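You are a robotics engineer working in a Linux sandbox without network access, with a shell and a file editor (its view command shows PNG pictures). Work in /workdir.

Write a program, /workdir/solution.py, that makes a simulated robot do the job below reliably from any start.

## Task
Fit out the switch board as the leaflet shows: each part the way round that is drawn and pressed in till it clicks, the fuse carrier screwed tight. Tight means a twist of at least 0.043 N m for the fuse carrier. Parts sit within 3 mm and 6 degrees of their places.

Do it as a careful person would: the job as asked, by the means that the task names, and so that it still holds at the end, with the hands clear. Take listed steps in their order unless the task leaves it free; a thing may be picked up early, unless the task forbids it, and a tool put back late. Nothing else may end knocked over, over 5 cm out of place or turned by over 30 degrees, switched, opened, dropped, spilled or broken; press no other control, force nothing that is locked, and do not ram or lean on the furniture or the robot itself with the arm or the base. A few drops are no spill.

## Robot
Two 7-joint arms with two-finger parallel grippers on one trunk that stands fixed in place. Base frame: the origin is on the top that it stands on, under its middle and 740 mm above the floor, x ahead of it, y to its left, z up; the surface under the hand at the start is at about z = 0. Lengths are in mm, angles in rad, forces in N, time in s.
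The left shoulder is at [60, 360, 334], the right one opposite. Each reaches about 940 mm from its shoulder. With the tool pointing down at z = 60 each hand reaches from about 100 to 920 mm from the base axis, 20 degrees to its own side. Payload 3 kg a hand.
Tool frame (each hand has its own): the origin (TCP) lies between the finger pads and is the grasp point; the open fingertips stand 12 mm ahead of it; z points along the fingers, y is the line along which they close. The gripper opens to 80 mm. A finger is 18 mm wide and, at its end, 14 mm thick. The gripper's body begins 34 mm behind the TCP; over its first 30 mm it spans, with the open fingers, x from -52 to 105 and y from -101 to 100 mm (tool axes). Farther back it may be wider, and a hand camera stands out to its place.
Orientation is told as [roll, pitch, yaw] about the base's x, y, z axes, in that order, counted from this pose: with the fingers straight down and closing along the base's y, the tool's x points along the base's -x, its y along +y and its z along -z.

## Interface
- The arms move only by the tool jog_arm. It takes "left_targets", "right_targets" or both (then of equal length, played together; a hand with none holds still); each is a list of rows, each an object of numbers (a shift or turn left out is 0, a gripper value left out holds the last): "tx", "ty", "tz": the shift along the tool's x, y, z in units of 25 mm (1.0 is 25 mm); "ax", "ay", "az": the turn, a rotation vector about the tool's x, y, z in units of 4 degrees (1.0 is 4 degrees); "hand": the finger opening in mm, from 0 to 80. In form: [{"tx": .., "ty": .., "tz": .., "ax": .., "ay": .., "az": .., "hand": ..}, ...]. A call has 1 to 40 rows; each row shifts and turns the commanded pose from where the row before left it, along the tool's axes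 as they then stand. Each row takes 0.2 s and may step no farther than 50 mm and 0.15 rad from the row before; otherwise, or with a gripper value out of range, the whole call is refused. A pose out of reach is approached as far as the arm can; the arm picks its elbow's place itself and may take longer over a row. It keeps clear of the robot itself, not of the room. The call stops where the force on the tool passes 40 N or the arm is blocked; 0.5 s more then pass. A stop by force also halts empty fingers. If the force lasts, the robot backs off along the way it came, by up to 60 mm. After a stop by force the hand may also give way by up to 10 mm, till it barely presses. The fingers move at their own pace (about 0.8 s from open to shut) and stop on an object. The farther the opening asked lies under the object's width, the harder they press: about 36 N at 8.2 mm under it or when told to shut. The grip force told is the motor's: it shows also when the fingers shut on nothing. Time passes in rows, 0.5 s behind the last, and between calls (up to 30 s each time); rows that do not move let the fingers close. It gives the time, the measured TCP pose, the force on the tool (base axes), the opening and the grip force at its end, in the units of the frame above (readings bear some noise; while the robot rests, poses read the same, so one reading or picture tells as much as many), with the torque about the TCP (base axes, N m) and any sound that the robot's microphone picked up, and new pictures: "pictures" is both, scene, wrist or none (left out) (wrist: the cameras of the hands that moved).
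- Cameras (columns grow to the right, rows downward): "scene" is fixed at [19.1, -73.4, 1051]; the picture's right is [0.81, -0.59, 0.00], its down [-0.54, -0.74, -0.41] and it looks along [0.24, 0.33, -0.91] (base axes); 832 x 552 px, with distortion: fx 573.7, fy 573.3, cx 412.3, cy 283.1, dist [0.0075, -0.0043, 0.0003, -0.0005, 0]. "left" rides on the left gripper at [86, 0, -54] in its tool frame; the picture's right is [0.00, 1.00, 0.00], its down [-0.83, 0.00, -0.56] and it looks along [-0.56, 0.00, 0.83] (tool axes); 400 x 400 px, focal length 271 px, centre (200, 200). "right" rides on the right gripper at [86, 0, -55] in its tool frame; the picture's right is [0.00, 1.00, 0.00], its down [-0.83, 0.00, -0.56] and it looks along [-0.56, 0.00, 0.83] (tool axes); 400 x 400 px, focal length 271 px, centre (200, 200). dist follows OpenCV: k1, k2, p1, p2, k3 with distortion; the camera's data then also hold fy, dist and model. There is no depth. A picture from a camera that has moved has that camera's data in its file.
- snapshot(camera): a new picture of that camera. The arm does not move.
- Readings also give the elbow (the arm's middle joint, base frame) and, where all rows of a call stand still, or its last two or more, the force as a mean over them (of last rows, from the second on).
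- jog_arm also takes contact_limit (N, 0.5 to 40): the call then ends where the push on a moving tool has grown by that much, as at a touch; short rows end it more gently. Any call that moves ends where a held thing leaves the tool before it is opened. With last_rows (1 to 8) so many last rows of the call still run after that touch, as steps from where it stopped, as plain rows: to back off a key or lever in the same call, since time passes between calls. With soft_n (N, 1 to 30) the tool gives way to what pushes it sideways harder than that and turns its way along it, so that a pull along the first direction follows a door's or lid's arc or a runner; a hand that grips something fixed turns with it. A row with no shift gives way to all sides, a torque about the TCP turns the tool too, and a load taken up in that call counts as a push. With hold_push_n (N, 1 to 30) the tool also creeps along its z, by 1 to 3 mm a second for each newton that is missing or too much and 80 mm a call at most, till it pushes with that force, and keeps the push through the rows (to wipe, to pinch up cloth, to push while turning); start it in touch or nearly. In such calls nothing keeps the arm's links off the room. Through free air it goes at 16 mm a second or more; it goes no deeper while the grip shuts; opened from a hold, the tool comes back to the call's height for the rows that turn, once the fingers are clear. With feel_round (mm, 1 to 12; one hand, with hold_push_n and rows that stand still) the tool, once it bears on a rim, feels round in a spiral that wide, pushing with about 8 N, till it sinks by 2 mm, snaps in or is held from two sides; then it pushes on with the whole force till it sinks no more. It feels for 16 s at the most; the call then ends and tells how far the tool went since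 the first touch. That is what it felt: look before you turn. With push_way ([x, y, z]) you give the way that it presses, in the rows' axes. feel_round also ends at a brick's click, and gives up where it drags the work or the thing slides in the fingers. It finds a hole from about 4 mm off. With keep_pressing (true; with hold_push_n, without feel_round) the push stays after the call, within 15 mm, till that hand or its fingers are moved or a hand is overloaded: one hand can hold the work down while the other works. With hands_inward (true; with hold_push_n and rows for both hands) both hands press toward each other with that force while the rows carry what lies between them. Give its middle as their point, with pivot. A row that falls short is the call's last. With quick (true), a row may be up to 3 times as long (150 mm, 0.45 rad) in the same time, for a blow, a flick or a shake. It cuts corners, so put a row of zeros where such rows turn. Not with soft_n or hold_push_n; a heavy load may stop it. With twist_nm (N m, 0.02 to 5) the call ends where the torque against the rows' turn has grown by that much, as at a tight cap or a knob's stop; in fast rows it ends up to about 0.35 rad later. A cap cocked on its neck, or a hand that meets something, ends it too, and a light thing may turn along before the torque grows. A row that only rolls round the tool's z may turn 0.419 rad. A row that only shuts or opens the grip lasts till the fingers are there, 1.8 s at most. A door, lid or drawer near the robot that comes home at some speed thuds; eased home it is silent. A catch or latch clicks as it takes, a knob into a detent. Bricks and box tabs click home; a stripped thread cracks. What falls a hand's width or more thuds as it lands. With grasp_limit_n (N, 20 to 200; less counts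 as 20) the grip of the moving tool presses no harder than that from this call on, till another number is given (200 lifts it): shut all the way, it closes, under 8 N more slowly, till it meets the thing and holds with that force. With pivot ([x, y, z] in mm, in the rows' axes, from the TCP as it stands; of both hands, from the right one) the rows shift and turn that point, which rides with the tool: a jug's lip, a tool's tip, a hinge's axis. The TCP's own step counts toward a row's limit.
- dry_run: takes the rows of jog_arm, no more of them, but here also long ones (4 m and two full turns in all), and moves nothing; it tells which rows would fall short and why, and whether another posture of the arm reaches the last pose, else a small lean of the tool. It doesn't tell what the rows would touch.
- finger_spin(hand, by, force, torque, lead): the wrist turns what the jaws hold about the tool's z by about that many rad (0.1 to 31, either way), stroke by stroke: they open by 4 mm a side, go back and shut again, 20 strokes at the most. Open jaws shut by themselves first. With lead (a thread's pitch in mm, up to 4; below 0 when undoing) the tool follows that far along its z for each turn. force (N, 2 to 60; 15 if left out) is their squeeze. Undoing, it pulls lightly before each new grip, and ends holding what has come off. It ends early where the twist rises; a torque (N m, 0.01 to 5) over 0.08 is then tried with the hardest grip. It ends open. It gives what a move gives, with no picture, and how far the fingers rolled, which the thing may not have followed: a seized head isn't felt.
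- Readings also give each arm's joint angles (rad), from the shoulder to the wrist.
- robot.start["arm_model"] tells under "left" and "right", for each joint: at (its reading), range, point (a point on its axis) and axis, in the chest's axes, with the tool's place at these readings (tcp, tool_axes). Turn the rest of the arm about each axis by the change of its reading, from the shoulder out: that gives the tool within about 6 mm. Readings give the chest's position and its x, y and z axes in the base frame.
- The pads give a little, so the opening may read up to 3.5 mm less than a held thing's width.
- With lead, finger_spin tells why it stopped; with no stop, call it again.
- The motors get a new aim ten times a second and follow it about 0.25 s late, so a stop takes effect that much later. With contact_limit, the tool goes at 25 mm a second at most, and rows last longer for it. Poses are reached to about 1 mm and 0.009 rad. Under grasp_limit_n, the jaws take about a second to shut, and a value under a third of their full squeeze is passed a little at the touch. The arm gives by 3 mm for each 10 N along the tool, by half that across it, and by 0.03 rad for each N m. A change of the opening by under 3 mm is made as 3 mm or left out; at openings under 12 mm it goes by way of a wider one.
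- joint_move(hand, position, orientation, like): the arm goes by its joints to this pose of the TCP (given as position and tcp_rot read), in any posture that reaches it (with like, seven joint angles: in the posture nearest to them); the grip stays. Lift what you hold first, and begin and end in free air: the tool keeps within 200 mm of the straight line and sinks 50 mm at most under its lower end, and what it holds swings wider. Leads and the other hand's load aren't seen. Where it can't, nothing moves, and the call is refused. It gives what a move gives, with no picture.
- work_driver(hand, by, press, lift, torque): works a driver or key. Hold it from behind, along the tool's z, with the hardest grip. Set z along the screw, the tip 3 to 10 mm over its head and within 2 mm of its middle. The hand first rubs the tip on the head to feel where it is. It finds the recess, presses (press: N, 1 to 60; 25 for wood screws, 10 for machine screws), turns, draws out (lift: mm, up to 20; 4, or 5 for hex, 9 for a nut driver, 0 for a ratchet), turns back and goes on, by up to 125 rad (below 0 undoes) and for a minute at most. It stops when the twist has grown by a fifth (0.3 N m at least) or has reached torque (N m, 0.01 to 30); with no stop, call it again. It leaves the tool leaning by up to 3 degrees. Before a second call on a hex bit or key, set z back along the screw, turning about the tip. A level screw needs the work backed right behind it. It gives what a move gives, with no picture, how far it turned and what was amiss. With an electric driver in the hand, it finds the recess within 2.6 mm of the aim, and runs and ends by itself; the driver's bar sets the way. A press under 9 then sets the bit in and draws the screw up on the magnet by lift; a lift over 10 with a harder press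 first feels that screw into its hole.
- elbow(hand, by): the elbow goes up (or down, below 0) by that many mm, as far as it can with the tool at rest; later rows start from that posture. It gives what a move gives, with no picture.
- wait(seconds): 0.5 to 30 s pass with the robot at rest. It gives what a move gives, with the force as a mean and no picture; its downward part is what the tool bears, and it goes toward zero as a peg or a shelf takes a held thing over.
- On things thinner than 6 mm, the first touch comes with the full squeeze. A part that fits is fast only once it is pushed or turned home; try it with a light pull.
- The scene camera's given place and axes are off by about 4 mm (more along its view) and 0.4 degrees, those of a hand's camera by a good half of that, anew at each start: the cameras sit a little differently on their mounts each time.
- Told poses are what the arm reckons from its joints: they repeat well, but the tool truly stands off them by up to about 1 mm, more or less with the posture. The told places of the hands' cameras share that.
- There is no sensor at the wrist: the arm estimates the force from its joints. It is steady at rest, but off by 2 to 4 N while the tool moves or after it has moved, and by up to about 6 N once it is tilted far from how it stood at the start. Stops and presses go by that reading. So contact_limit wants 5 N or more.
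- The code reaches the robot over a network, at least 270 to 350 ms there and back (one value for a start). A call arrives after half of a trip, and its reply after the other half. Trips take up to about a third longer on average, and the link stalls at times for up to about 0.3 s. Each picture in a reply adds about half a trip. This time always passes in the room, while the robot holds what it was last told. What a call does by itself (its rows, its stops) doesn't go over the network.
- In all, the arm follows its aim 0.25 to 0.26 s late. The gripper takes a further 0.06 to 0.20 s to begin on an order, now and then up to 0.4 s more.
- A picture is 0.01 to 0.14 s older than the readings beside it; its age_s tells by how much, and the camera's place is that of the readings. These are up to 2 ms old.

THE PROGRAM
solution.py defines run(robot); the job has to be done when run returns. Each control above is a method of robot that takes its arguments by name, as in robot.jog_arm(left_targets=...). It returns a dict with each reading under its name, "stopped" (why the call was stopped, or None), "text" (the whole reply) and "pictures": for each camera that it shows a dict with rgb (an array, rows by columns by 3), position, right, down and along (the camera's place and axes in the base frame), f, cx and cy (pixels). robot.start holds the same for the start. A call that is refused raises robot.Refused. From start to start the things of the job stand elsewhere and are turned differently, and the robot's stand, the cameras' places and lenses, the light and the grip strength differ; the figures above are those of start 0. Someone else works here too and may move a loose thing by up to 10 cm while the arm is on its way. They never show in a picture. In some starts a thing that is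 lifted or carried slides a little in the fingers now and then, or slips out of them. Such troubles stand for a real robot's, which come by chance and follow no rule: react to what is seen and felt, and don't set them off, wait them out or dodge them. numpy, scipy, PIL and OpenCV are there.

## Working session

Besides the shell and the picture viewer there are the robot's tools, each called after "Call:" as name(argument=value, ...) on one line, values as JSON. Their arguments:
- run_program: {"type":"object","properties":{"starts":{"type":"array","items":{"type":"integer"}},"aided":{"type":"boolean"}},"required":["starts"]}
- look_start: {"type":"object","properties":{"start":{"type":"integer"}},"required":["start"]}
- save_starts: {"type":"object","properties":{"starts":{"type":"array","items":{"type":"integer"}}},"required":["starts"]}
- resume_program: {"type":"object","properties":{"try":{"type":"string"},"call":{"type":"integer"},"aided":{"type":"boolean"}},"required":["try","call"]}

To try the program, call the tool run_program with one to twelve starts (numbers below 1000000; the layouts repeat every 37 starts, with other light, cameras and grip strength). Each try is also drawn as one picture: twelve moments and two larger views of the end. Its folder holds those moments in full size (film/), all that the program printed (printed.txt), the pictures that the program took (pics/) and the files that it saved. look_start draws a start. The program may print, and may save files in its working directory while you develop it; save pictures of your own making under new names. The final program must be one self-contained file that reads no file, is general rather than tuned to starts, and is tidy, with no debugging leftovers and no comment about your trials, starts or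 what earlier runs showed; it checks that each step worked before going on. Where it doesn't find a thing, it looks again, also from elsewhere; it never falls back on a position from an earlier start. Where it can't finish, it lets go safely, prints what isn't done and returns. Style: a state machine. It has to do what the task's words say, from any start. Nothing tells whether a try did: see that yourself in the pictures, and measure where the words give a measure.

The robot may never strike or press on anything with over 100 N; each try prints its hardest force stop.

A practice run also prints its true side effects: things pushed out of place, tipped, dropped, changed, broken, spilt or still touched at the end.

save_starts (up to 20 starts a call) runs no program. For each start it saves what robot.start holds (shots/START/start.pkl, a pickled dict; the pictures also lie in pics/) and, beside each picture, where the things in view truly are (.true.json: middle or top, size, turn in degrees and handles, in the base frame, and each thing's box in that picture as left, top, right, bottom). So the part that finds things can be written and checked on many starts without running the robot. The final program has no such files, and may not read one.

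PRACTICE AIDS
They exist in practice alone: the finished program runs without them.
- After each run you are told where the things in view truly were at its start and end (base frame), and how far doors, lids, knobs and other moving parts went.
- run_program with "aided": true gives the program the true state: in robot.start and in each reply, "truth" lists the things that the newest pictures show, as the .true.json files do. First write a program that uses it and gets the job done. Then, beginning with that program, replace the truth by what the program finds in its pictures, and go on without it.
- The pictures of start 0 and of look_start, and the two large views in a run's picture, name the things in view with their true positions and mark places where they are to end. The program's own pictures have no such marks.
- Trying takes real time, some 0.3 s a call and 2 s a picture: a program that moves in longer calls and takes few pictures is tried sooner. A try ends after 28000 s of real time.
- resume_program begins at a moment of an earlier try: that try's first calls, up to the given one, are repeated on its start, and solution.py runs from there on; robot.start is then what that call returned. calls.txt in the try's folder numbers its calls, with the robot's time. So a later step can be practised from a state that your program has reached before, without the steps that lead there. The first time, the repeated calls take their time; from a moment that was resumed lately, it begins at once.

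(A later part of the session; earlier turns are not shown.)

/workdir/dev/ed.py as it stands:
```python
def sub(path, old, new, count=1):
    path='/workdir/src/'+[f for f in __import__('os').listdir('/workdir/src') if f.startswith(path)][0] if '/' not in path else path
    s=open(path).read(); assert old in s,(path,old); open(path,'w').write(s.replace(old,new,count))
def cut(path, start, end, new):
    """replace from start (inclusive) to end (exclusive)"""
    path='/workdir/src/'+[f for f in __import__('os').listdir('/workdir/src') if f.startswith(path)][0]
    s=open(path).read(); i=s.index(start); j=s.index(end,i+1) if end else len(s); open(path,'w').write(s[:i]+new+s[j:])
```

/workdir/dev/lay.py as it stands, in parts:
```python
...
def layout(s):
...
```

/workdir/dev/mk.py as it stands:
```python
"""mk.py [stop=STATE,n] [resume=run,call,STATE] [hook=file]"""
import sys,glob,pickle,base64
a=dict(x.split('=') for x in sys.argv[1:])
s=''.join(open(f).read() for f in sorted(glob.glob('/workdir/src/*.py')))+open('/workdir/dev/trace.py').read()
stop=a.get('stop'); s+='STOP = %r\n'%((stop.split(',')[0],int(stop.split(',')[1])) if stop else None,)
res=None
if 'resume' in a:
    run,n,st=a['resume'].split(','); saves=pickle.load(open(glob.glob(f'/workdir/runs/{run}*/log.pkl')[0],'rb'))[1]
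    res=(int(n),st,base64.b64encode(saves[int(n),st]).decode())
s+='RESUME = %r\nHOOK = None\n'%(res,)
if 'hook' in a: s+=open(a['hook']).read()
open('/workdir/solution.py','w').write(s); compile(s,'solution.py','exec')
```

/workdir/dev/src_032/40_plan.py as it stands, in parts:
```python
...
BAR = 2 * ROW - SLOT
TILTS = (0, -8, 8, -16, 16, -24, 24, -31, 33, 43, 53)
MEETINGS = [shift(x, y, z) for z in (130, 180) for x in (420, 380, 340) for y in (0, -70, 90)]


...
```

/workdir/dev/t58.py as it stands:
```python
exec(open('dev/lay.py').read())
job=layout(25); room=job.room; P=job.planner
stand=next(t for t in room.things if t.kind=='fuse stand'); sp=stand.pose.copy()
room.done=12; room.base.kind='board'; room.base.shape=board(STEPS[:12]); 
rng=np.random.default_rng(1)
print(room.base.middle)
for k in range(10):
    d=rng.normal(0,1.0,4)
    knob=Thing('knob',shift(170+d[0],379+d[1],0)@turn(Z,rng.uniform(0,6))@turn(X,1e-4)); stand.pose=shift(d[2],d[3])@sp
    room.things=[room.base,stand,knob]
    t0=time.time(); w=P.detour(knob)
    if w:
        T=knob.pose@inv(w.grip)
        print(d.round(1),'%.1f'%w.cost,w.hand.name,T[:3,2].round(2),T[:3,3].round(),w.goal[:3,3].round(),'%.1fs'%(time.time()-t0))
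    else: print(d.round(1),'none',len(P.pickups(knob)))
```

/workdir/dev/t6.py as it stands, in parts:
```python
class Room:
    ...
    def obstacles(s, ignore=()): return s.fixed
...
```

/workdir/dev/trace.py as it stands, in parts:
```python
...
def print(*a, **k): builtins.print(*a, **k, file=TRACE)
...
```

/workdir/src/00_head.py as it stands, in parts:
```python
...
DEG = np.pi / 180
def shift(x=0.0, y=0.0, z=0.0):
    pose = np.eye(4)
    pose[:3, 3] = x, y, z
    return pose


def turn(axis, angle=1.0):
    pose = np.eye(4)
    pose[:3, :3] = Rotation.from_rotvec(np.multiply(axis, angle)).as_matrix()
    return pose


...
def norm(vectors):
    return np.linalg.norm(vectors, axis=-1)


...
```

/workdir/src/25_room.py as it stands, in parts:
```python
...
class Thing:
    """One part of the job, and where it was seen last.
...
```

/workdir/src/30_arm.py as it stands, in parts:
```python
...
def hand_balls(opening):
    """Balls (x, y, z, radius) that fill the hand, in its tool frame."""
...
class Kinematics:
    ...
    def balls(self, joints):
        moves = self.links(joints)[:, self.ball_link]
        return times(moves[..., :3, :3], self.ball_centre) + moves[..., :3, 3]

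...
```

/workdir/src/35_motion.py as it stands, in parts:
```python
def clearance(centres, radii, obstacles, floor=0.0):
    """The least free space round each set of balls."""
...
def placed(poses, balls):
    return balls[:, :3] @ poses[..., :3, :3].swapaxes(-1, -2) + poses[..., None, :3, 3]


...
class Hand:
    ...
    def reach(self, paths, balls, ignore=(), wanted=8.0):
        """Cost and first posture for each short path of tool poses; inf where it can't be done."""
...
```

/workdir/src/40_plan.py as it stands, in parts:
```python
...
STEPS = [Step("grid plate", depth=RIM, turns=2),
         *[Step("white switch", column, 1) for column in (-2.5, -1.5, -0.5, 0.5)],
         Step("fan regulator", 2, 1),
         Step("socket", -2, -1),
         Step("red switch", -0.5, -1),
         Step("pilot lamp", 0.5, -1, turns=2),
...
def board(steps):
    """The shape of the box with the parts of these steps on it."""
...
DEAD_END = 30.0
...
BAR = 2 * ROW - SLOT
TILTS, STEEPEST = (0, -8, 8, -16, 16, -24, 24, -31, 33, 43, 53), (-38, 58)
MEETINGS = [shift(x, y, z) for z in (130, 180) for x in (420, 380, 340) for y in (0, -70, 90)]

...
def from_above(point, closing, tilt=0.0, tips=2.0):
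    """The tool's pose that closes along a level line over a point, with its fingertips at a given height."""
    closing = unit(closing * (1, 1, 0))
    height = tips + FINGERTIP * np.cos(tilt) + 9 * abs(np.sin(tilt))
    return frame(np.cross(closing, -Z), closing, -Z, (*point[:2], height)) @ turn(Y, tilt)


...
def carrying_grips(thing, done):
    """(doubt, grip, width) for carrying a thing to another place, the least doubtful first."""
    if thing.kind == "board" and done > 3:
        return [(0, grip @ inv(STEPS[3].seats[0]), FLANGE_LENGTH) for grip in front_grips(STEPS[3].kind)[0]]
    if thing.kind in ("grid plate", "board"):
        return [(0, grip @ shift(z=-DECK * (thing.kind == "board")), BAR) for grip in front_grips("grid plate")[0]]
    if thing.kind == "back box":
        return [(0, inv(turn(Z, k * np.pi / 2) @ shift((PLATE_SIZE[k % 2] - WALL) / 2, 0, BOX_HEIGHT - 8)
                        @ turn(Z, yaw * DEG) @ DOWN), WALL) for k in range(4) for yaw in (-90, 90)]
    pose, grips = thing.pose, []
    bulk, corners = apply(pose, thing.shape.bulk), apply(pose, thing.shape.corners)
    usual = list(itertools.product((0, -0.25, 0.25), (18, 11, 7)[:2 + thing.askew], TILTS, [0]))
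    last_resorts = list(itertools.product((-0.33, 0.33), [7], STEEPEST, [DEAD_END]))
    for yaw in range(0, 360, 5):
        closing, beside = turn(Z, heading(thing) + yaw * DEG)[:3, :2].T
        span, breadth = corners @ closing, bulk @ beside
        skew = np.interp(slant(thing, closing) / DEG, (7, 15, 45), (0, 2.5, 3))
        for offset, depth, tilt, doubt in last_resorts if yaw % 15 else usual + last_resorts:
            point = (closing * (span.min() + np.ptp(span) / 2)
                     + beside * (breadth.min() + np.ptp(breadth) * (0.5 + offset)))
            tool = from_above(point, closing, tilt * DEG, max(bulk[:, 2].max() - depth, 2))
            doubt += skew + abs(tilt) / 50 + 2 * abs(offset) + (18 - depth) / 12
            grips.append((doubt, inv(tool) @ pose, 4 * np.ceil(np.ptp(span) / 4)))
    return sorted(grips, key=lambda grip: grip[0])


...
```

```bash
cd /workdir && grep -v "#.*dry_run" runs/039_start25/trace.txt | grep -A1 "^right" | head -24 | cut -c1-200; grep -c . runs/042_start25/trace.txt; grep -o "[0-9, ]* (row [0-9]*: [a-z ']*" runs/042_start25/trace.txt | sort | uniq -c | sort -rn | head -20; head -5 runs/042_start25/calls.txt; tail -3 runs/042_start25/calls.txt; grep -l "robot's body" runs/*/trace.txt runs/*/printed.txt
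```

```text
right 0 -31 none
right 0 -36 none
right (-20, -36) (row 26: the arm would meet the robot's body; short by 4.0 mm and 0.0 rad; no clear postur
    model limit 120
right 20 -36 none
right (-35, -36) (row 25: the arm would meet the robot's body; short by 4.0 mm and 0.0 rad; no clear postur
    model limit 127
right 180 53 none
right 180 58 none
right 205 58 none
right (155, 58) (row 30: the arm would meet the robot's body; short by 5.0 mm and 0.0 rad; no clear postur
    model limit 123
right 180 62 none
left 0 -31 none
50
      8  6 (row 6: the arm is stretched
      8  5, 6, 7, 8 (row 5: the arm is stretched
      4  9 (row 9: the arm would meet the other arm
      4  8, 9 (row 8: the arm is stretched
      4  7, 8, 9, 25 (row 7: the arm is stretched
      4  5, 6 (row 5: the arm is stretched
      2  9 (row 9: the arm is stretched
      2  7, 8, 9 (row 7: the arm is stretched
      2  6, 7, 8, 25 (row 6: the arm is stretched
      2  6, 7, 8 (row 6: the arm is stretched
1 1.3 s jog_arm
2 2.8 s jog_arm
3 5.5 s joint_move
4 8.4 s joint_move
5 8.8 s snapshot
675 1242.0 s dry_run
676 1242.4 s dry_run
677 1242.9 s dry_run
runs/034_start95/trace.txt
runs/035_start111/trace.txt
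runs/039_start25/trace.txt
runs/041_start25/trace.txt
runs/004_start1/printed.txt
runs/006_start1/printed.txt
runs/016_start15/printed.txt
```

View /workdir/runs/042_start25/film.png

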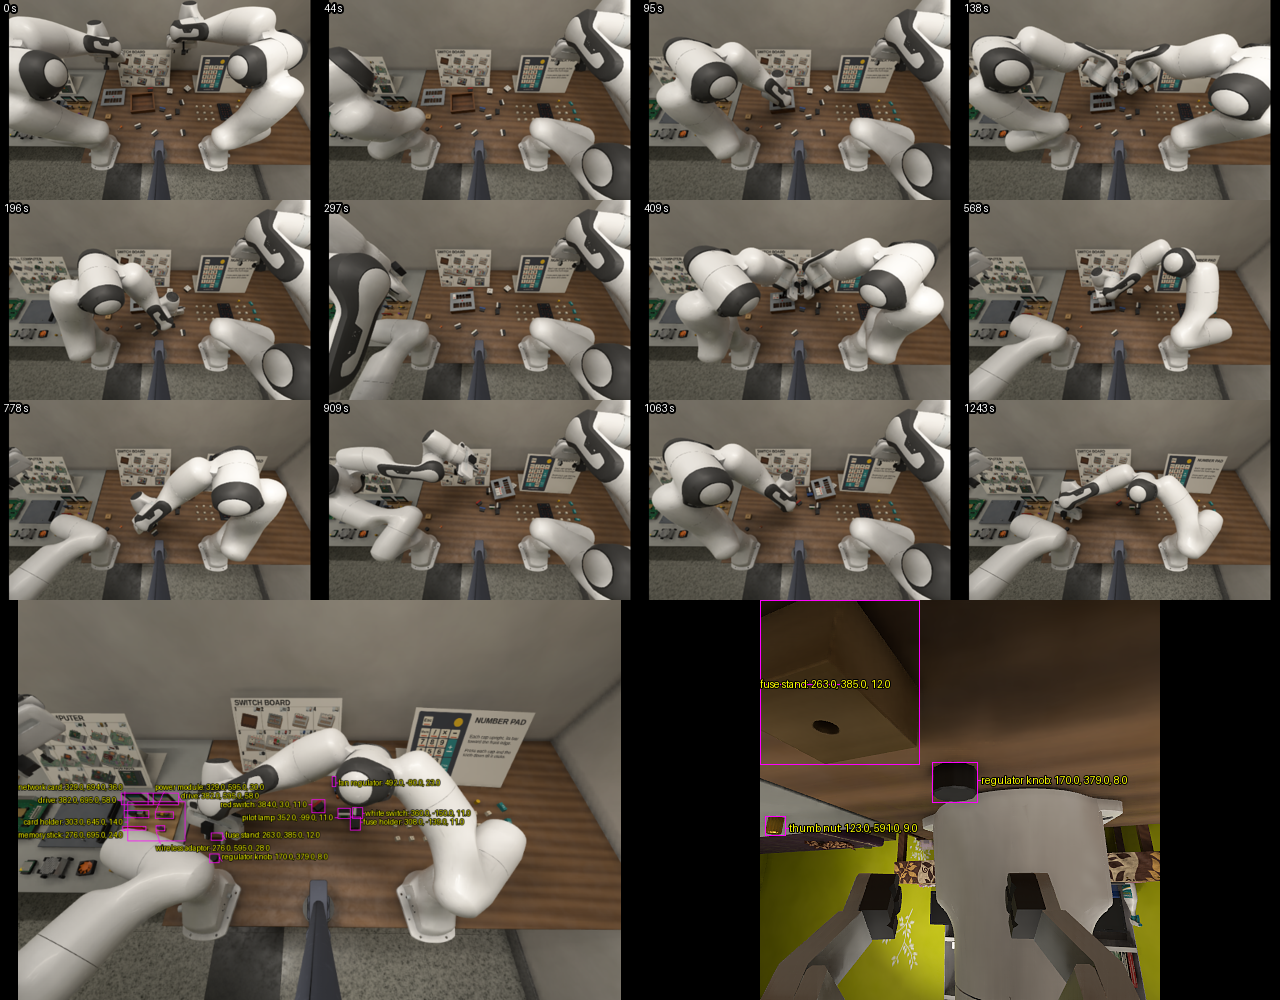

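```bash
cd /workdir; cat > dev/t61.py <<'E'
exec(open('dev/lay.py').read())
job=layout(25); room=job.room; P=job.planner
knob=Thing('knob',shift(170,379,0)); stand=next(t for t in room.things if t.kind=='fuse stand')
room.done=12; room.base.kind='board'; room.base.shape=board(STEPS[:12]); room.things=[room.base,stand,knob]
obs=room.obstacles([knob])
for aside in (0,-6,6,-12,12,-19,19):
    L=[];T=[]
    for yaw in list(range(235,325,5))+list(range(55,145,5)):
        closing,beside=turn(Z,yaw*DEG)[:3,:2].T
        for off in (3,5,7,9,11):
            for tips,tilt in ((2,-33),(2,-35),(4,-36),(6,-37),(8,-38)) if yaw>200 else ((2,53),(4,55),(6,57),(8,58)):
                t=abs(tilt)*DEG; low=off-12*np.sin(t)+9*np.cos(t); q=15-tips-max(low,0)*np.tan(t)
                T.append(from_above(knob.middle+beside*off*np.sign(-tilt)+closing*aside,closing,tilt*DEG,tips)); L.append((yaw,off,tips,tilt,q,low))
    T=np.array(T);L=np.array(L); balls=hand_balls(min(80,42+2*abs(aside)))
    paths=np.stack([T@shift(z=-70),T@shift(z=-23),T],1)
    free=np.concatenate([clearance(placed(p,balls),balls[:,3],obs,floor=-100).min(1) for p in np.array_split(paths,20)])
    fl=(placed(T,balls)[...,2]-balls[:,3]).min(1)
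    ok=np.flatnonzero((free>0)&(fl>=0)); print('aside',aside,len(ok))
    if not len(ok): continue
    C=np.array([h.reach(paths[ok],balls,[knob])[0] for h in job.hands]).T
    for i in np.argsort(-(L[ok,4]+20)*np.isfinite(C.min(1)))[:7]:
        if np.isfinite(C[i].min()): print('   ',L[ok[i]],'free %.1f floor %.1f'%(free[ok[i]],fl[ok[i]]),C[i])
E
timeout 570 python3 dev/t61.py
```

```text
aside 0 84
    [250.    11.     2.   -35.     4.95  11.49] free 0.9 floor 1.6 [2.52  inf]
    [255.    11.     2.   -35.     4.95  11.49] free 1.7 floor 1.6 [2.32  inf]
    [130.     9.     4.    55.     4.81   4.33] free 1.1 floor 1.7 [ inf 3.28]
    [255.     9.     4.   -36.     4.3    9.23] free 0.9 floor 1.6 [2.49  inf]
    [250.     9.     4.   -36.     4.3    9.23] free 0.1 floor 1.6 [2.68  inf]
    [255.     7.     6.   -37.     3.75   6.97] free 0.1 floor 1.6 [2.65  inf]
    [130.     9.     6.    57.     3.09   3.84] free 1.5 floor 1.2 [ inf 3.09]
aside -6 68
    [245.     9.     2.   -35.     6.36   9.49] free 1.3 floor 1.6 [2.44  inf]
    [250.     9.     2.   -35.     6.36   9.49] free 1.7 floor 1.6 [2.36  inf]
    [250.     7.     4.   -36.     5.75   7.23] free 0.9 floor 1.6 [2.52  inf]
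    [240.    11.     2.   -33.     5.2   12.01] free 0.6 floor 3.6 [2.69  inf]
    [245.    11.     2.   -33.     5.2   12.01] free 1.1 floor 3.6 [2.6 inf]
    [250.    11.     2.   -33.     5.2   12.01] free 1.4 floor 3.6 [3.81  inf]
    [245.    11.     2.   -35.     4.95  11.49] free 3.0 floor 1.6 [1.98  inf]
aside 6 91
    [125.     7.     6.    57.     6.17   1.84] free 0.8 floor 1.2 [ inf 3.25]
    [260.    11.     2.   -35.     4.95  11.49] free 0.2 floor 1.6 [2.71  inf]
    [125.     7.     8.    58.     4.45   1.59] free 0.1 floor 2.0 [ inf 3.39]
    [125.     9.     6.    57.     3.09   3.84] free 2.7 floor 1.2 [ inf 2.76]
    [260.    11.     4.   -36.     2.84  11.23] free 0.3 floor 1.6 [2.62  inf]
    [255.    11.     4.   -36.     2.84  11.23] free 0.9 floor 1.6 [2.44  inf]
    [255.     9.     6.   -37.     2.24   8.97] free 0.1 floor 1.6 [2.6 inf]
aside -12 81
    [245.     7.     2.   -33.     7.8    8.01] free 0.6 floor 3.6 [4.06  inf]
    [250.     7.     2.   -33.     7.8    8.01] free 0.5 floor 3.6 [4.12  inf]
    [245.     7.     2.   -35.     7.76   7.49] free 0.4 floor 1.6 [2.71  inf]
    [250.     7.     2.   -35.     7.76   7.49] free 0.5 floor 1.6 [2.7 inf]
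    [135.     9.     2.    53.     6.59   4.83] free 0.0 floor 2.2 [ inf 4.61]
    [245.     9.     2.   -33.     6.5   10.01] free 2.4 floor 3.6 [3.63  inf]
    [250.     9.     2.   -33.     6.5   10.01] free 1.8 floor 3.6 [3.79  inf]
aside 12 97
    [120.     5.     8.    58.     7.    -0.41] free 1.3 floor 2.0 [ inf 3.09]
    [120.     7.     6.    57.     6.17   1.84] free 1.3 floor 1.2 [inf 3.1]
    [260.    11.     2.   -35.     4.95  11.49] free 0.0 floor 1.6 [2.74  inf]
    [125.     7.     8.    58.     4.45   1.59] free 0.0 floor 2.0 [ inf 3.41]
    [120.     7.     8.    58.     4.45   1.59] free 3.3 floor 2.0 [ inf 2.57]
    [120.     9.     6.    57.     3.09   3.84] free 3.3 floor 1.2 [ inf 2.59]
    [125.     9.     6.    57.     3.09   3.84] free 1.6 floor 1.2 [ inf 3.04]
aside -19 68
    [245.     7.     2.   -33.     7.8    8.01] free 0.6 floor 3.6 [4.15  inf]
    [245.     7.     2.   -35.     7.76   7.49] free 0.4 floor 1.6 [2.71  inf]
    [240.     9.     2.   -33.     6.5   10.01] free 0.1 floor 3.6 [4.1 inf]
    [245.     9.     2.   -33.     6.5   10.01] free 2.4 floor 3.6 [3.71  inf]
    [245.     9.     2.   -35.     6.36   9.49] free 2.1 floor 1.6 [2.25  inf]
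    [240.    11.     2.   -33.     5.2   12.01] free 1.7 floor 3.6 [2.43  inf]
    [250.    11.     2.   -33.     5.2   12.01] free 0.8 floor 3.6 [4.14  inf]
aside 19 108
    [115.     5.     6.    57.     9.    -0.16] free 0.5 floor 1.2 [ inf 3.35]
    [120.     5.     8.    58.     7.    -0.41] free 0.2 floor 2.0 [ inf 3.36]
    [115.     3.     8.    58.     7.    -2.41] free 0.4 floor 2.0 [ inf 3.33]
    [115.     5.     8.    58.     7.    -0.41] free 2.4 floor 2.0 [ inf 2.81]
    [115.     7.     6.    57.     6.17   1.84] free 2.5 floor 1.2 [ inf 2.83]
    [120.     7.     6.    57.     6.17   1.84] free 0.2 floor 1.2 [ inf 3.38]
    [265.    11.     2.   -35.     4.95  11.49] free 1.4 floor 1.6 [2.39  inf]
```

```bash
cd /workdir && python3 - <<'E'
exec(open('dev/ed.py').read())
sub('40','''    last_resorts = list(itertools.product((-0.33, 0.33), [7], STEEPEST, [DEAD_END]))
''','''    last_resorts = [(*grip, DEAD_END + 0.6 * rank) for rank, grip in enumerate(EDGE_GRIPS)]
''')
sub('40','TILTS, STEEPEST = (0, -8, 8, -16, 16, -24, 24, -31, 33, 43, 53), (-38, 58)\n','''TILTS = (0, -8, 8, -16, 16, -24, 24, -31, 33, 43, 53)
EDGE_GRIPS = [(0.33, 18, -35), (0.4, 18, -35), (-0.33, 11, 55), (0.47, 18, -35), (-0.33, 7, 58)]  # offset, depth, tilt
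''')
E
cat dev/lib.py | head -5; python3 dev/t58.py; awk 'length>120' src/*.py
```

```text
import glob,pickle,sys,time,json
for f in sorted(glob.glob('/workdir/src/*.py')): exec(compile(open(f).read(),f,'exec'))
np.set_printoptions(suppress=True,linewidth=220,precision=2)
[378.   133.    42.25]
[ 0.3  0.8  0.3 -1.3] 36.0 right [-0.55  0.18 -0.82] [181. 376.  17.] [ 380. -100.    0.] 3.5s
[ 0.4 -0.5  0.6  0.4] 35.6 right [-0.55  0.15 -0.82] [179. 376.  17.] [ 380. -100.    0.] 4.2s
[ 0.   0.5 -0.7 -0.2] 36.0 right [-0.55  0.16 -0.82] [180. 377.  17.] [ 380. -100.    0.] 4.9s
[ 0.6  0.  -0.3 -0.8] 35.6 right [-0.55  0.15 -0.82] [179. 377.  17.] [ 380. -100.    0.] 4.3s
[ 0.  -0.3  1.3  1. ] 36.0 right [-0.56  0.14 -0.82] [181. 376.  17.] [ 380. -100.    0.] 4.5s
[-1.9 -0.2 -0.4  0.2] 37.4 right [-0.55  0.16 -0.82] [180. 375.  17.] [ 380. -100.    0.] 4.3s
[-0.1  2.1 -1.1 -0.4] 36.1 right [-0.54  0.19 -0.82] [180. 378.  17.] [ 370. -100.    0.] 4.5s
[ 0.6  0.7 -0.5 -1.6] 35.9 right [-0.54  0.18 -0.82] [181. 376.  17.] [ 380. -100.    0.] 4.6s
[ 0.1 -1.2 -0.7 -0.1] 36.0 right [-0.55  0.16 -0.82] [181. 375.  17.] [ 380. -100.    0.] 4.6s
[-0.1  0.1  0.  -0.5] 36.1 right [-0.54  0.18 -0.82] [180. 376.  17.] [ 380. -100.    0.] 4.5s
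```

```bash
cd /workdir && python3 dev/mk.py && tail -2 solution.py
```

```text
RESUME = None
HOOK = None
```

Call:
run_program(starts=[62,99], aided=true)

```text
start 62: the program ran to its end; ended at 1284 s after 632 calls; force stops 0; side effects: none; picture: runs/043_start62/film.png
truly, at the start (base frame, mm): wooden back box middle [378.0, 133.0, 25.0], turned -83.0 degrees; grid plate middle [440.0, 379.0, 8.0], turned -87.0 degrees; white switch middle [389.0, -179.0, 11.0], turned 99.0 degrees; white switch middle [265.0, -70.0, 11.0], turned -169.0 degrees; white switch middle [144.0, -167.0, 11.0], turned -86.0 degrees; white switch middle [190.0, 155.0, 11.0], turned -159.0 degrees; fan regulator middle [491.0, -86.0, 22.0], turned 172.0 degrees; socket module middle [518.0, -236.0, 16.0], turned 131.0 degrees; red switch middle [513.0, 79.0, 11.0], turned -176.0 degrees; pilot lamp middle [141.0, 31.0, 11.0], turned -140.0 degrees; fuse holder middle [308.0, -139.0, 11.0], turned -92.0 degrees; charging port middle [326.0, -21.0, 11.0], turned 167.0 degrees; fuse carrier middle [180.0, 286.0, 8.0], turned 136.0 degrees; regulator knob middle [170.0, 379.0, 8.0], turned 28.0 degrees; leaflet middle [645.0, 124.0, 133.0], turned -90.0 degrees; drive middle [382.0, 595.0, 58.0], turned -180.0 degrees
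truly, at the end (base frame, mm): wooden back box middle [380.0, 137.0, 25.0], turned -83.0 degrees; grid plate middle [380.0, 137.0, 50.0], turned -83.0 degrees; white switch middle [409.0, 200.0, 55.0], turned -83.0 degrees; white switch middle [412.0, 177.0, 54.0], turned -83.0 degrees; white switch middle [415.0, 153.0, 55.0], turned -83.0 degrees; white switch middle [418.0, 130.0, 55.0], turned -83.0 degrees; fan regulator middle [422.0, 95.0, 58.0], turned -83.0 degrees; socket module middle [337.0, 179.0, 52.0], turned -83.0 degrees; red switch middle [342.0, 144.0, 55.0], turned -83.0 degrees; pilot lamp middle [345.0, 121.0, 54.0], turned -83.0 degrees; fuse holder middle [347.0, 97.0, 52.0], turned -83.0 degrees; charging port middle [350.0, 74.0, 53.0], turned -83.0 degrees; fuse carrier middle [347.0, 97.0, 66.0], turned 122.0 degrees; regulator knob middle [422.0, 95.0, 77.0], turned 148.0 degrees; network card middle [329.0, 694.0, 36.0], turned 180.0 degrees; drive middle [382.0, 595.0, 58.0], turned -180.0 degrees
END #630 1284s fitted 13 cpu 122

start 99: the program ran to its end; ended at 1266 s after 618 calls; force stops 0; side effects: none; picture: runs/043_start99/film.png
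truly, at the start (base frame, mm): wooden back box middle [378.0, 133.0, 25.0], turned -83.0 degrees; grid plate middle [440.0, 379.0, 8.0], turned -87.0 degrees; white switch middle [389.0, -179.0, 11.0], turned 99.0 degrees; white switch middle [265.0, -70.0, 11.0], turned -169.0 degrees; white switch middle [144.0, -167.0, 11.0], turned -86.0 degrees; white switch middle [190.0, 155.0, 11.0], turned -159.0 degrees; fan regulator middle [491.0, -86.0, 22.0], turned 172.0 degrees; socket module middle [518.0, -236.0, 16.0], turned 131.0 degrees; red switch middle [513.0, 79.0, 11.0], turned -176.0 degrees; pilot lamp middle [141.0, 31.0, 11.0], turned -140.0 degrees; fuse holder middle [308.0, -139.0, 11.0], turned -92.0 degrees; charging port middle [326.0, -21.0, 11.0], turned 167.0 degrees; fuse carrier middle [180.0, 286.0, 8.0], turned 136.0 degrees; regulator knob middle [170.0, 379.0, 8.0], turned 28.0 degrees; leaflet middle [645.0, 124.0, 133.0], turned -90.0 degrees; fuse stand middle [263.0, 385.0, 12.0], turned -90.0 degrees
truly, at the end (base frame, mm): wooden back box middle [374.0, 130.0, 25.0], turned -85.0 degrees; grid plate middle [374.0, 130.0, 50.0], turned -85.0 degrees; white switch middle [405.0, 192.0, 55.0], turned -85.0 degrees; white switch middle [407.0, 169.0, 55.0], turned -84.0 degrees; white switch middle [410.0, 145.0, 55.0], turned -84.0 degrees; white switch middle [412.0, 122.0, 54.0], turned -85.0 degrees; fan regulator middle [415.0, 87.0, 58.0], turned -85.0 degrees; socket module middle [333.0, 174.0, 52.0], turned -85.0 degrees; red switch middle [336.0, 138.0, 55.0], turned -84.0 degrees; pilot lamp middle [338.0, 115.0, 54.0], turned 95.0 degrees; fuse holder middle [341.0, 92.0, 52.0], turned -85.0 degrees; charging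 port middle [343.0, 68.0, 53.0], turned -85.0 degrees; fuse carrier middle [341.0, 92.0, 66.0], turned -137.0 degrees; regulator knob middle [415.0, 87.0, 77.0], turned 100.0 degrees; network card middle [329.0, 694.0, 36.0], turned 180.0 degrees; drive middle [382.0, 595.0, 58.0], turned -180.0 degrees
END #618 1266s fitted 13 cpu 115
```

```bash
cd /workdir; python3 dev/show.py 043 | cut -c1-260; for s in 62 99; do grep -A12 "way 3[0-9].* knob" runs/043_start$s/trace.txt | cut -c1-200; done
```

```text
== 043_start62
  Ri Su Fe In Ve:plat Fe Ha In Ve:swit Fe Ha In Ve:swit Fe Ha In Ve:swit Fe Ha In
#212  pressed [-0.5 -0.56 0.76 -0. -0. 0. ]
  Ve:swit Pr Ve:swit Fe Fe In
#256  pressed [ 0.11 0.11 -0. -0. -0. 0. ]
  Ve:regu Fe In Ve:sock Fe Se Fe Ha In Ve:swit Fe Se Fe Ha In Ve:lamp Fe Ha In Ve:hold Fe Se Fe Ha In Ve:port Fe Se Fe Ha In Sc Ve:carr Fe
#591  #591 jog_arm None {'right hand out of reach, approached as far as the arm can': "row 5 (row 5: the arm would meet the robot's body; short by 3.0 mm and 0.0 rad)"} F [0.6
  Se Fe In Ve:knob Fi
#628 END #630 1284s fitted 13 cpu 122
== 043_start99
  Ri Su Fe In Ve:plat Fe Ha In Ve:swit Fe Ha In Ve:swit Fe Ha In Ve:swit Fe Ha In Ve:swit Fe Fe In Ve:regu Fe In Ve:sock
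#269 CHOOSE: no red switch is in sight
  Re Su Fe Se Fe Ha In Ve:swit Fe Se Fe Ha In Ve:lamp Fe Ha In Ve:hold Fe Se Fe Ha In Ve:port Fe Se Fe Ha In Sc Ve:carr Fe Se Fe In Ve:knob Fi
#617 END #618 1266s fitted 13 cpu 115
   way 36.2 knob [170. 381.   7.] right SET_DOWN tilt 35 w 28.0 cpu 4.9
#584 1188s FETCH knob
   #588 follow knob True [ 0.84 -0.89  0.85] [-0.54 -2.15  0.14] 1.6 [('regulator knob', [0.9, -0.0, 0.5], 28.0, 0)]
   #590 follow knob True [ 0.67 -0.87  0.7 ] [ 0.94 -0.66  0.36] 0.6 [('regulator knob', [-0.0, 0.6, 0.1], 28.0, 0)]
   #591 jog_arm None {'right hand out of reach, approached as far as the arm can': "row 5 (row 5: the arm would meet the robot's body; short by 3.0 mm and 0.0 rad)"} F [0.6, -0.5, 3.6] w 41.9
#593 1211s SET_DOWN knob
   #596 grip [1.] [ 0.19  0.03 -1.49] [ 0.09  0.56 -0.07]
   #598 jog_arm stopped in row 4 (right hand): the force on the tool changed by as much as was asked; the  {} F [-0.1, -0.3, 1.5] w 26.2
   way 0.3 knob [372. -98.   8.] left INSERT tilt 0 w 27.0 cpu 1.2
#600 1228s FETCH knob
   #605 follow knob True [ 0.77 -0.93  0.77] [-3.4  -1.97 -0.03] 4.3 [('regulator knob', [0.5, -0.9, 0.5], 101.0, 0)]
   #607 follow knob True [ 0.76 -0.91  0.77] [ 0.18  0.66 -0.04] 1.6 [('regulator knob', [0.3, -1.5, 0.6], 101.0, 0)]
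#610 1250s INSERT knob
   way 35.2 knob [171. 379.   7.] right SET_DOWN tilt 35 w 28.0 cpu 4.8
#579 1189s FETCH knob
   #582 follow knob True [ 0.86 -0.77  0.89] [ 0.65 -1.16  0.28] 1.0 [('regulator knob', [-1.5, 0.8, 0.6], 28.0, 0)]
   #584 follow knob True [ 0.57 -0.23  0.56] [1.82 0.16 0.28] 2.0 [('regulator knob', [-3.3, 0.6, 0.3], 28.0, 0)]
#587 1209s SET_DOWN knob
   #590 grip [0.96] [ 1.52  0.   -0.05] [ 0.14  0.81 -0.1 ]
   #592 jog_arm stopped in row 4 (right hand): the force on the tool changed by as much as was asked; the  {} F [1.0, -1.5, 2.3] w 26.7
   way 0.1 knob [412. -97.   8.] right INSERT tilt 0 w 27.0 cpu 1.2
#594 1225s FETCH knob
   #598 follow knob True [ 0.72 -0.8   0.68] [-2.31 -2.38  0.  ] 1.7 [('regulator knob', [-1.1, -0.2, 0.5], 85.0, 0)]
   #600 follow knob True [ 0.78 -0.77  0.7 ] [-0.03 -0.49 -0.01] 2.3 [('regulator knob', [-1.0, 0.3, 0.5], 85.0, 0)]
#603 1240s INSERT knob
   #605 grip [0.56] [-0.65  0.14  0.44] [-0.02 -2.92  0.  ]
```

```bash
cd /workdir && cat src/*.py > solution.py && cp solution.py dev/final_044.py && rm -rf dev/src_044 && cp -r src dev/src_044 && python3 -c "compile(open('solution.py').read(),'s','exec')" && awk 'length>120' solution.py; wc -l solution.py; grep -n "#" solution.py | grep -v "# ---" | cut -c1-140; grep -n "open(\|print(\|truth\|pickle\|imwrite" solution.py; head -40 solution.py
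```

```text
2406 solution.py
18:# Geometry
78:# Shapes of the parts. A part's z points out of the board, its y the way of the
79:# plate's arrow. The origin lies in the face on which the part comes to rest.
245:# Pictures
248:# The tints that each paint passes through: lit, shaded, then in gloss or bounced light.
249:# A tint is three logarithms relative to the bench: brightness, red to green, blue to green.
507:# What lies on the bench
1057:# Kinematics and clearances
1226:# Moving a hand
1302:    # Planning
1442:    # Moving
1541:    # Holding
1566:    # Looking
1599:# The leaflet's steps, and the grips that serve them
1651:EDGE_GRIPS = [(0.33, 18, -35), (0.4, 18, -35), (-0.33, 11, 55), (0.47, 18, -35), (-0.33, 7, 58)]  # offset, depth, tilt
2000:# The job
2061:    # Finding things
2114:    # Deciding
2136:    # Handling
2225:    # Fitting
2364:    # Trouble
1391:    def in_the_open(self, joints):
1405:            joints = joints[self.in_the_open(joints)]
1435:        stops = list(stops[self.in_the_open(stops)])
2037:                print(f"{state.name}: {error}")
2390:            print(f"Not done: the {step.kind} is not fitted.")
"""Fits out the modular switch board with two arms, as its leaflet shows.

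Lengths are in mm, angles in rad, poses are 4 x 4 matrices in the base frame.
"""
import collections
import copy
import enum
import itertools

import cv2
import numpy as np
from scipy.ndimage import gaussian_filter
from scipy.optimize import linear_sum_assignment
from scipy.spatial import ConvexHull
from scipy.spatial.transform import Rotation

# ----------------------------------------------------------------------------
# Geometry
# ----------------------------------------------------------------------------

X, Y, Z = np.eye(3)
DEG = np.pi / 180


def shift(x=0.0, y=0.0, z=0.0):
    pose = np.eye(4)
    pose[:3, 3] = x, y, z
    return pose


def turn(axis, angle=1.0):
    pose = np.eye(4)
    pose[:3, :3] = Rotation.from_rotvec(np.multiply(axis, angle)).as_matrix()
    return pose


def frame(x, y, z, origin=(0, 0, 0)):
    pose = np.eye(4)
    pose[:3] = np.column_stack([x, y, z, origin])
    pose[:3, :3] = Rotation.from_matrix(pose[:3, :3]).as_matrix()
```

Call:
run_program(starts=[31,32,33,34,35,36])

```text
start 31: the program ran to its end; ended at 1745 s after 793 calls; force stops 2, the hardest at 40 N; side effects: none; picture: runs/044_start31/film.png
truly, at the start (base frame, mm): wooden back box middle [358.0, 230.0, 25.0], turned -90.0 degrees; grid plate middle [411.0, 461.0, 8.0], turned -115.0 degrees; white switch middle [490.0, 223.0, 11.0], turned -124.0 degrees; white switch middle [117.0, 200.0, 11.0], turned 135.0 degrees; white switch middle [184.0, 144.0, 11.0], turned 166.0 degrees; white switch middle [385.0, 43.0, 11.0], turned -136.0 degrees; fan regulator middle [274.0, -109.0, 22.0], turned 91.0 degrees; socket module middle [460.0, 0.0, 16.0], turned -165.0 degrees; red switch middle [199.0, -92.0, 11.0], turned 95.0 degrees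; pilot lamp middle [175.0, -24.0, 11.0], turned 47.0 degrees; fuse holder middle [285.0, 55.0, 11.0], turned -78.0 degrees; charging port middle [367.0, -77.0, 11.0], turned -58.0 degrees; fuse carrier middle [228.0, 218.0, 8.0], turned -84.0 degrees; regulator knob middle [244.0, 371.0, 8.0], turned 51.0 degrees; drive middle [382.0, 695.0, 58.0], turned -180.0 degrees; power module middle [329.0, 695.0, 30.0], turned -180.0 degrees
truly, at the end (base frame, mm): wooden back box middle [351.0, 197.0, 25.0], turned -90.0 degrees; grid plate middle [351.0, 197.0, 50.0], turned 90.0 degrees; white switch middle [314.0, 209.0, 54.0], turned 90.0 degrees; white switch middle [314.0, 185.0, 55.0], turned 90.0 degrees; white switch middle [315.0, 138.0, 55.0], turned 90.0 degrees; white switch middle [315.0, 162.0, 55.0], turned 90.0 degrees; fan regulator middle [314.0, 244.0, 58.0], turned 90.0 degrees; socket module middle [388.0, 150.0, 52.0], turned 90.0 degrees; red switch middle [389.0, 185.0, 55.0], turned 90.0 degrees; pilot lamp middle [388.0, 209.0, 54.0], turned 90.0 degrees; fuse holder middle [388.0, 232.0, 52.0], turned 90.0 degrees; charging port middle [389.0, 256.0, 53.0], turned 90.0 degrees; fuse carrier middle [388.0, 232.0, 66.0], turned -106.0 degrees; regulator knob middle [314.0, 244.0, 77.0], turned 66.0 degrees; drive middle [382.0, 695.0, 58.0], turned -180.0 degrees; wireless adaptor middle [276.0, 695.0, 28.0], turned -90.0 degrees
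SET_DOWN: the white switch slipped out of the fingers
SET_DOWN: something lies where the back box was to go
INSERT: the board is not where it was
INSERT: the grid plate did not enter its seat
HAND_OVER: the white switch slipped out of the fingers
FETCH: the white switch is not where it was

start 32: the program ran to its end; ended at 1174 s after 600 calls; force stops 0; side effects: none; picture: runs/044_start32/film.png
truly, at the start (base frame, mm): wooden back box middle [430.0, 167.0, 25.0], turned 99.0 degrees; grid plate middle [398.0, 463.0, 8.0], turned -82.0 degrees; white switch middle [516.0, -34.0, 11.0], turned -21.0 degrees; white switch middle [345.0, -117.0, 11.0], turned 176.0 degrees; white switch middle [178.0, 50.0, 11.0], turned -18.0 degrees; white switch middle [329.0, -25.0, 11.0], turned -137.0 degrees; fan regulator middle [94.0, 114.0, 22.0], turned -110.0 degrees; socket module middle [237.0, -103.0, 16.0], turned 94.0 degrees; red switch middle [287.0, 78.0, 11.0], turned 143.0 degrees; pilot lamp middle [260.0, -14.0, 11.0], turned -164.0 degrees; fuse holder middle [179.0, 280.0, 11.0], turned -122.0 degrees; charging port middle [182.0, 170.0, 11.0], turned -102.0 degrees; fuse carrier middle [430.0, 315.0, 8.0], turned -116.0 degrees; regulator knob middle [267.0, 177.0, 8.0], turned 114.0 degrees; drive middle [382.0, 695.0, 58.0], turned -180.0 degrees; fuse stand middle [263.0, 485.0, 12.0], turned -90.0 degrees
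truly, at the end (base frame, mm): wooden back box middle [428.0, 170.0, 25.0], turned 100.0 degrees; grid plate middle [428.0, 170.0, 50.0], turned -80.0 degrees; white switch middle [467.0, 165.0, 54.0], turned -80.0 degrees; white switch middle [463.0, 188.0, 55.0], turned -80.0 degrees; white switch middle [459.0, 211.0, 55.0], turned -80.0 degrees; white switch middle [455.0, 235.0, 55.0], turned -80.0 degrees; fan regulator middle [472.0, 130.0, 58.0], turned -80.0 degrees; socket module middle [384.0, 210.0, 52.0], turned -80.0 degrees; red switch middle [390.0, 176.0, 55.0], turned -80.0 degrees; pilot lamp middle [394.0, 153.0, 54.0], turned 100.0 degrees; fuse holder middle [398.0, 129.0, 53.0], turned -80.0 degrees; charging port middle [402.0, 106.0, 52.0], turned -80.0 degrees; fuse carrier middle [398.0, 129.0, 66.0], turned -117.0 degrees; regulator knob middle [473.0, 130.0, 78.0], turned 77.0 degrees; drive middle [382.0, 695.0, 58.0], turned -180.0 degrees; wireless adaptor middle [276.0, 695.0, 28.0], turned -90.0 degrees
FETCH: the white switch slipped out of the fingers

start 33: the program ran to its end; ended at 1241 s after 631 calls; force stops 0; side effects: none; picture: runs/044_start33/film.png
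truly, at the start (base frame, mm): wooden back box middle [407.0, 208.0, 25.0], turned -179.0 degrees; grid plate middle [399.0, 423.0, 8.0], turned 97.0 degrees; white switch middle [251.0, 213.0, 11.0], turned 140.0 degrees; white switch middle [227.0, 47.0, 11.0], turned -38.0 degrees; white switch middle [328.0, 75.0, 11.0], turned -50.0 degrees; white switch middle [324.0, -97.0, 11.0], turned 43.0 degrees; fan regulator middle [107.0, -44.0, 22.0], turned -15.0 degrees; socket module middle [244.0, -124.0, 16.0], turned 142.0 degrees; red switch middle [513.0, -192.0, 11.0], turned 170.0 degrees; pilot lamp middle [331.0, -11.0, 11.0], turned 10.0 degrees; fuse holder middle [170.0, 275.0, 11.0], turned -73.0 degrees; charging port middle [424.0, 46.0, 11.0], turned 158.0 degrees; fuse carrier middle [167.0, 96.0, 8.0], turned 66.0 degrees; regulator knob middle [277.0, 338.0, 8.0], turned -93.0 degrees; leaflet middle [632.0, 110.0, 133.0], turned -87.0 degrees; drive middle [382.0, 645.0, 58.0], turned -180.0 degrees
truly, at the end (base frame, mm): wooden back box middle [405.0, 206.0, 25.0], turned -179.0 degrees; grid plate middle [405.0, 206.0, 50.0], turned 1.0 degrees; white switch middle [416.0, 244.0, 54.0], turned 1.0 degrees; white switch middle [369.0, 243.0, 54.0], turned 1.0 degrees; white switch middle [392.0, 243.0, 55.0], turned 1.0 degrees; white switch middle [345.0, 242.0, 55.0], turned 2.0 degrees; fan regulator middle [451.0, 244.0, 58.0], turned 1.0 degrees; socket module middle [359.0, 168.0, 52.0], turned 1.0 degrees; red switch middle [394.0, 169.0, 54.0], turned 2.0 degrees; pilot lamp middle [418.0, 170.0, 54.0], turned 2.0 degrees; fuse holder middle [441.0, 170.0, 52.0], turned 1.0 degrees; charging port middle [465.0, 171.0, 52.0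], turned 1.0 degrees; fuse carrier middle [441.0, 170.0, 66.0], turned 155.0 degrees; regulator knob middle [451.0, 244.0, 77.0], turned 175.0 degrees; drive middle [382.0, 645.0, 58.0], turned -180.0 degrees; wireless adaptor middle [276.0, 645.0, 28.0], turned -90.0 degrees

start 34: the program ran to its end; ended at 1368 s after 666 calls; force stops 0; side effects: none; picture: runs/044_start34/film.png
truly, at the start (base frame, mm): wooden back box middle [162.0, 92.0, 25.0], turned -180.0 degrees; grid plate middle [399.0, 401.0, 8.0], turned -2.0 degrees; white switch middle [163.0, -40.0, 11.0], turned 21.0 degrees; white switch middle [340.0, -175.0, 11.0], turned 82.0 degrees; white switch middle [150.0, -125.0, 11.0], turned -87.0 degrees; white switch middle [484.0, -239.0, 11.0], turned 167.0 degrees; fan regulator middle [463.0, 33.0, 22.0], turned 108.0 degrees; socket module middle [363.0, 175.0, 16.0], turned -144.0 degrees; red switch middle [257.0, -55.0, 11.0], turned -147.0 degrees; pilot lamp middle [332.0, -58.0, 11.0], turned -55.0 degrees; fuse holder middle [450.0, -76.0, 11.0], turned -140.0 degrees; charging port middle [650.0, -110.0, 11.0], turned 121.0 degrees; fuse carrier middle [272.0, 238.0, 8.0], turned -32.0 degrees; regulator knob middle [436.0, 120.0, 8.0], turned 176.0 degrees; leaflet middle [620.0, 233.0, 133.0], turned -88.0 degrees; key cap middle [356.0, -295.0, 7.0], turned -113.0 degrees
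truly, at the end (base frame, mm): wooden back box middle [291.0, 84.0, 25.0], turned 135.0 degrees; grid plate middle [291.0, 84.0, 50.0], turned -45.0 degrees; white switch middle [326.0, 103.0, 55.0], turned -45.0 degrees; white switch middle [293.0, 136.0, 55.0], turned -45.0 degrees; white switch middle [309.0, 119.0, 55.0], turned -45.0 degrees; white switch middle [276.0, 152.0, 54.0], turned -45.0 degrees; fan regulator middle [351.0, 77.0, 58.0], turned -45.0 degrees; socket module middle [232.0, 92.0, 52.0], turned -45.0 degrees; red switch middle [257.0, 67.0, 55.0], turned -45.0 degrees; pilot lamp middle [274.0, 50.0, 54.0], turned -46.0 degrees; fuse holder middle [290.0, 33.0, 53.0], turned -45.0 degrees; charging port middle [307.0, 17.0, 52.0], turned -45.0 degrees; fuse carrier middle [290.0, 34.0, 66.0], turned -145.0 degrees; regulator knob middle [351.0, 77.0, 77.0], turned 149.0 degrees; network card middle [329.0, 694.0, 36.0], turned 180.0 degrees; drive middle [382.0, 595.0, 58.0], turned -180.0 degrees
FETCH: the fuse holder is not where it was

start 35: the program ran to its end; ended at 1193 s after 639 calls; force stops 0; side effects: none; picture: runs/044_start35/film.png
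truly, at the start (base frame, mm): wooden back box middle [418.0, 71.0, 25.0], turned 2.0 degrees; grid plate middle [419.0, 331.0, 8.0], turned -92.0 degrees; white switch middle [179.0, -301.0, 11.0], turned 121.0 degrees; white switch middle [209.0, -8.0, 11.0], turned -75.0 degrees; white switch middle [448.0, -101.0, 11.0], turned 23.0 degrees; white switch middle [296.0, -108.0, 11.0], turned 144.0 degrees; fan regulator middle [453.0, -246.0, 22.0], turned -56.0 degrees; socket module middle [555.0, -161.0, 16.0], turned 34.0 degrees; red switch middle [269.0, 115.0, 11.0], turned 140.0 degrees; pilot lamp middle [135.0, -213.0, 11.0], turned -125.0 degrees; fuse holder middle [138.0, 124.0, 11.0], turned 171.0 degrees; charging port middle [244.0, -202.0, 11.0], turned -9.0 degrees; fuse carrier middle [263.0, 180.0, 8.0], turned 98.0 degrees; regulator knob middle [282.0, 28.0, 8.0], turned 147.0 degrees; leaflet middle [625.0, 102.0, 133.0], turned -90.0 degrees; key cap middle [356.0, -345.0, 7.0], turned -113.0 degrees
truly, at the end (base frame, mm): wooden back box middle [420.0, 73.0, 25.0], turned 2.0 degrees; grid plate middle [420.0, 73.0, 50.0], turned -178.0 degrees; white switch middle [409.0, 35.0, 54.0], turned -178.0 degrees; white switch middle [480.0, 38.0, 55.0], turned -178.0 degrees; white switch middle [433.0, 36.0, 54.0], turned -179.0 degrees; white switch middle [456.0, 37.0, 55.0], turned -178.0 degrees; fan regulator middle [374.0, 34.0, 58.0], turned -178.0 degrees; socket module middle [465.0, 111.0, 52.0], turned -178.0 degrees; red switch middle [430.0, 110.0, 55.0], turned -178.0 degrees; pilot lamp middle [407.0, 110.0, 54.0], turned -178.0 degrees; fuse holder middle [383.0, 109.0, 53.0], turned -178.0 degrees; charging port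 middle [360.0, 108.0, 53.0], turned -178.0 degrees; fuse carrier middle [383.0, 109.0, 67.0], turned 157.0 degrees; regulator knob middle [374.0, 34.0, 77.0], turned 83.0 degrees; network card middle [329.0, 644.0, 36.0], turned 180.0 degrees; drive middle [382.0, 645.0, 58.0], turned -180.0 degrees
HAND_OVER: the left arm refused a move: it found no way there; nothing moved
HAND_OVER: the left arm refused a move: it found no way there; nothing moved
HAND_OVER: the left arm refused a move: it found no way there; nothing moved
HAND_OVER: the left arm refused a move: it found no way there; nothing moved
HAND_OVER: the left arm refused a move: it found no way there; nothing moved
HAND_OVER: the left arm refused a move: it found no way there; nothing moved
HAND_OVER: the left arm refused a move: it found no way there; nothing moved

start 36: the program ran to its end; ended at 1291 s after 624 calls; force stops 0; side effects: none; picture: runs/044_start36/film.png
truly, at the start (base frame, mm): wooden back box middle [386.0, 129.0, 25.0], turned -177.0 degrees; grid plate middle [437.0, 373.0, 8.0], turned -92.0 degrees; white switch middle [453.0, -27.0, 11.0], turned 62.0 degrees; white switch middle [315.0, -171.0, 11.0], turned -129.0 degrees; white switch middle [140.0, 87.0, 11.0], turned 169.0 degrees; white switch middle [190.0, 162.0, 11.0], turned -51.0 degrees; fan regulator middle [363.0, -91.0, 22.0], turned 158.0 degrees; socket module middle [540.0, -183.0, 16.0], turned -119.0 degrees; red switch middle [444.0, -248.0, 11.0], turned -5.0 degrees; pilot lamp middle [213.0, -194.0, 11.0], turned 41.0 degrees; fuse holder middle [142.0, 237.0, 11.0], turned 179.0 degrees; charging port middle [164.0, -98.0, 11.0], turned -93.0 degrees; fuse carrier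 middle [234.0, 327.0, 8.0], turned -119.0 degrees; regulator knob middle [185.0, 384.0, 8.0], turned 140.0 degrees; leaflet middle [642.0, 127.0, 133.0], turned -89.0 degrees; fuse stand middle [263.0, 385.0, 12.0], turned -90.0 degrees
truly, at the end (base frame, mm): wooden back box middle [388.0, 132.0, 25.0], turned -177.0 degrees; grid plate middle [388.0, 132.0, 50.0], turned -177.0 degrees; white switch middle [448.0, 98.0, 54.0], turned -177.0 degrees; white switch middle [425.0, 97.0, 55.0], turned -177.0 degrees; white switch middle [378.0, 94.0, 54.0], turned -177.0 degrees; white switch middle [401.0, 95.0, 55.0], turned -177.0 degrees; fan regulator middle [342.0, 92.0, 58.0], turned -177.0 degrees; socket module middle [433.0, 171.0, 52.0], turned -177.0 degrees; red switch middle [397.0, 169.0, 55.0], turned -177.0 degrees; pilot lamp middle [374.0, 168.0, 54.0], turned -177.0 degrees; fuse holder middle [350.0, 167.0, 53.0], turned -177.0 degrees; charging port middle [327.0, 166.0, 52.0], turned 3.0 degrees; fuse carrier middle [350.0, 167.0, 67.0], turned -99.0 degrees; regulator knob middle [342.0, 92.0, 77.0], turned 145.0 degrees; drive middle [382.0, 595.0, 58.0], turned -180.0 degrees; key chart middle [587.0, -510.0, 133.0], turned -90.0 degrees
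INSERT: the grid plate did not enter its seat
HAND_OVER: the charging port slipped out of the fingers
FETCH: the right arm has no free way
FETCH: the right arm has no free way
```

```bash
cd /workdir; ls runs/044_start31; ls runs/044_start31/pics | wc -l; cat > dev/chk.py <<'E'
import sys,re,numpy as np
SE={'white switch':[(-2.5,1),(-1.5,1),(-.5,1),(.5,1)],'fan regulator':[(2,1)],'socket module':[(-2,-1)],'red switch':[(-.5,-1)],'pilot lamp':[(.5,-1)],'fuse holder':[(1.5,-1)],'charging port':[(2.5,-1)],'fuse carrier':[(1.5,-1)],'regulator knob':[(2,1)]}
ZZ={'white switch':54.5,'red switch':54.5,'fan regulator':58,'socket module':52.3,'pilot lamp':53.8,'fuse holder':52.5,'charging port':52.5,'fuse carrier':66.4,'regulator knob':77}
for line in sys.stdin:
    T=[(n.strip(),np.array(eval(p)),float(t)) for n,p,t in re.findall(r'([a-z ]+) middle (\[.*?\]), turned (-?[\d.]+)',line)]
    if not T: continue
    _,c,y=next(t for t in T if t[0]=='grid plate'); a=np.radians(y); R=np.array([[np.cos(a),np.sin(a)],[-np.sin(a),np.cos(a)]])
    e=[(min(np.linalg.norm(R@(p-c)[:2]-(u*23.5,v*37)) for u,v in SE[n]),abs(p[2]-ZZ[n]),0 if n in('fuse carrier','regulator knob') else abs((t-y+90)%(180 if n in('pilot lamp','charging port') else 360)-90)) for n,p,t in T if n in SE]
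    print(len(e),'parts; worst xy, z, turn',np.max(e,0).round(1),'plate z',c[2])
E
grep -n "^PITCH\|ROW" src/10_parts.py | head -3; grep -c . runs/044_start35/calls.txt; grep -n -i "refus" runs/044_start35/calls.txt | head -30
```

```text
calls.txt
film
film.png
pics
printed.txt
solution.py
332
73:PITCH, ROW, SLOT = 23.4, 37.0, 40.4
117:    border = length / 2 - ROW - slot / 2
118:    bars = [block(width, 2 * ROW - slot, z0, 0)]
613
```

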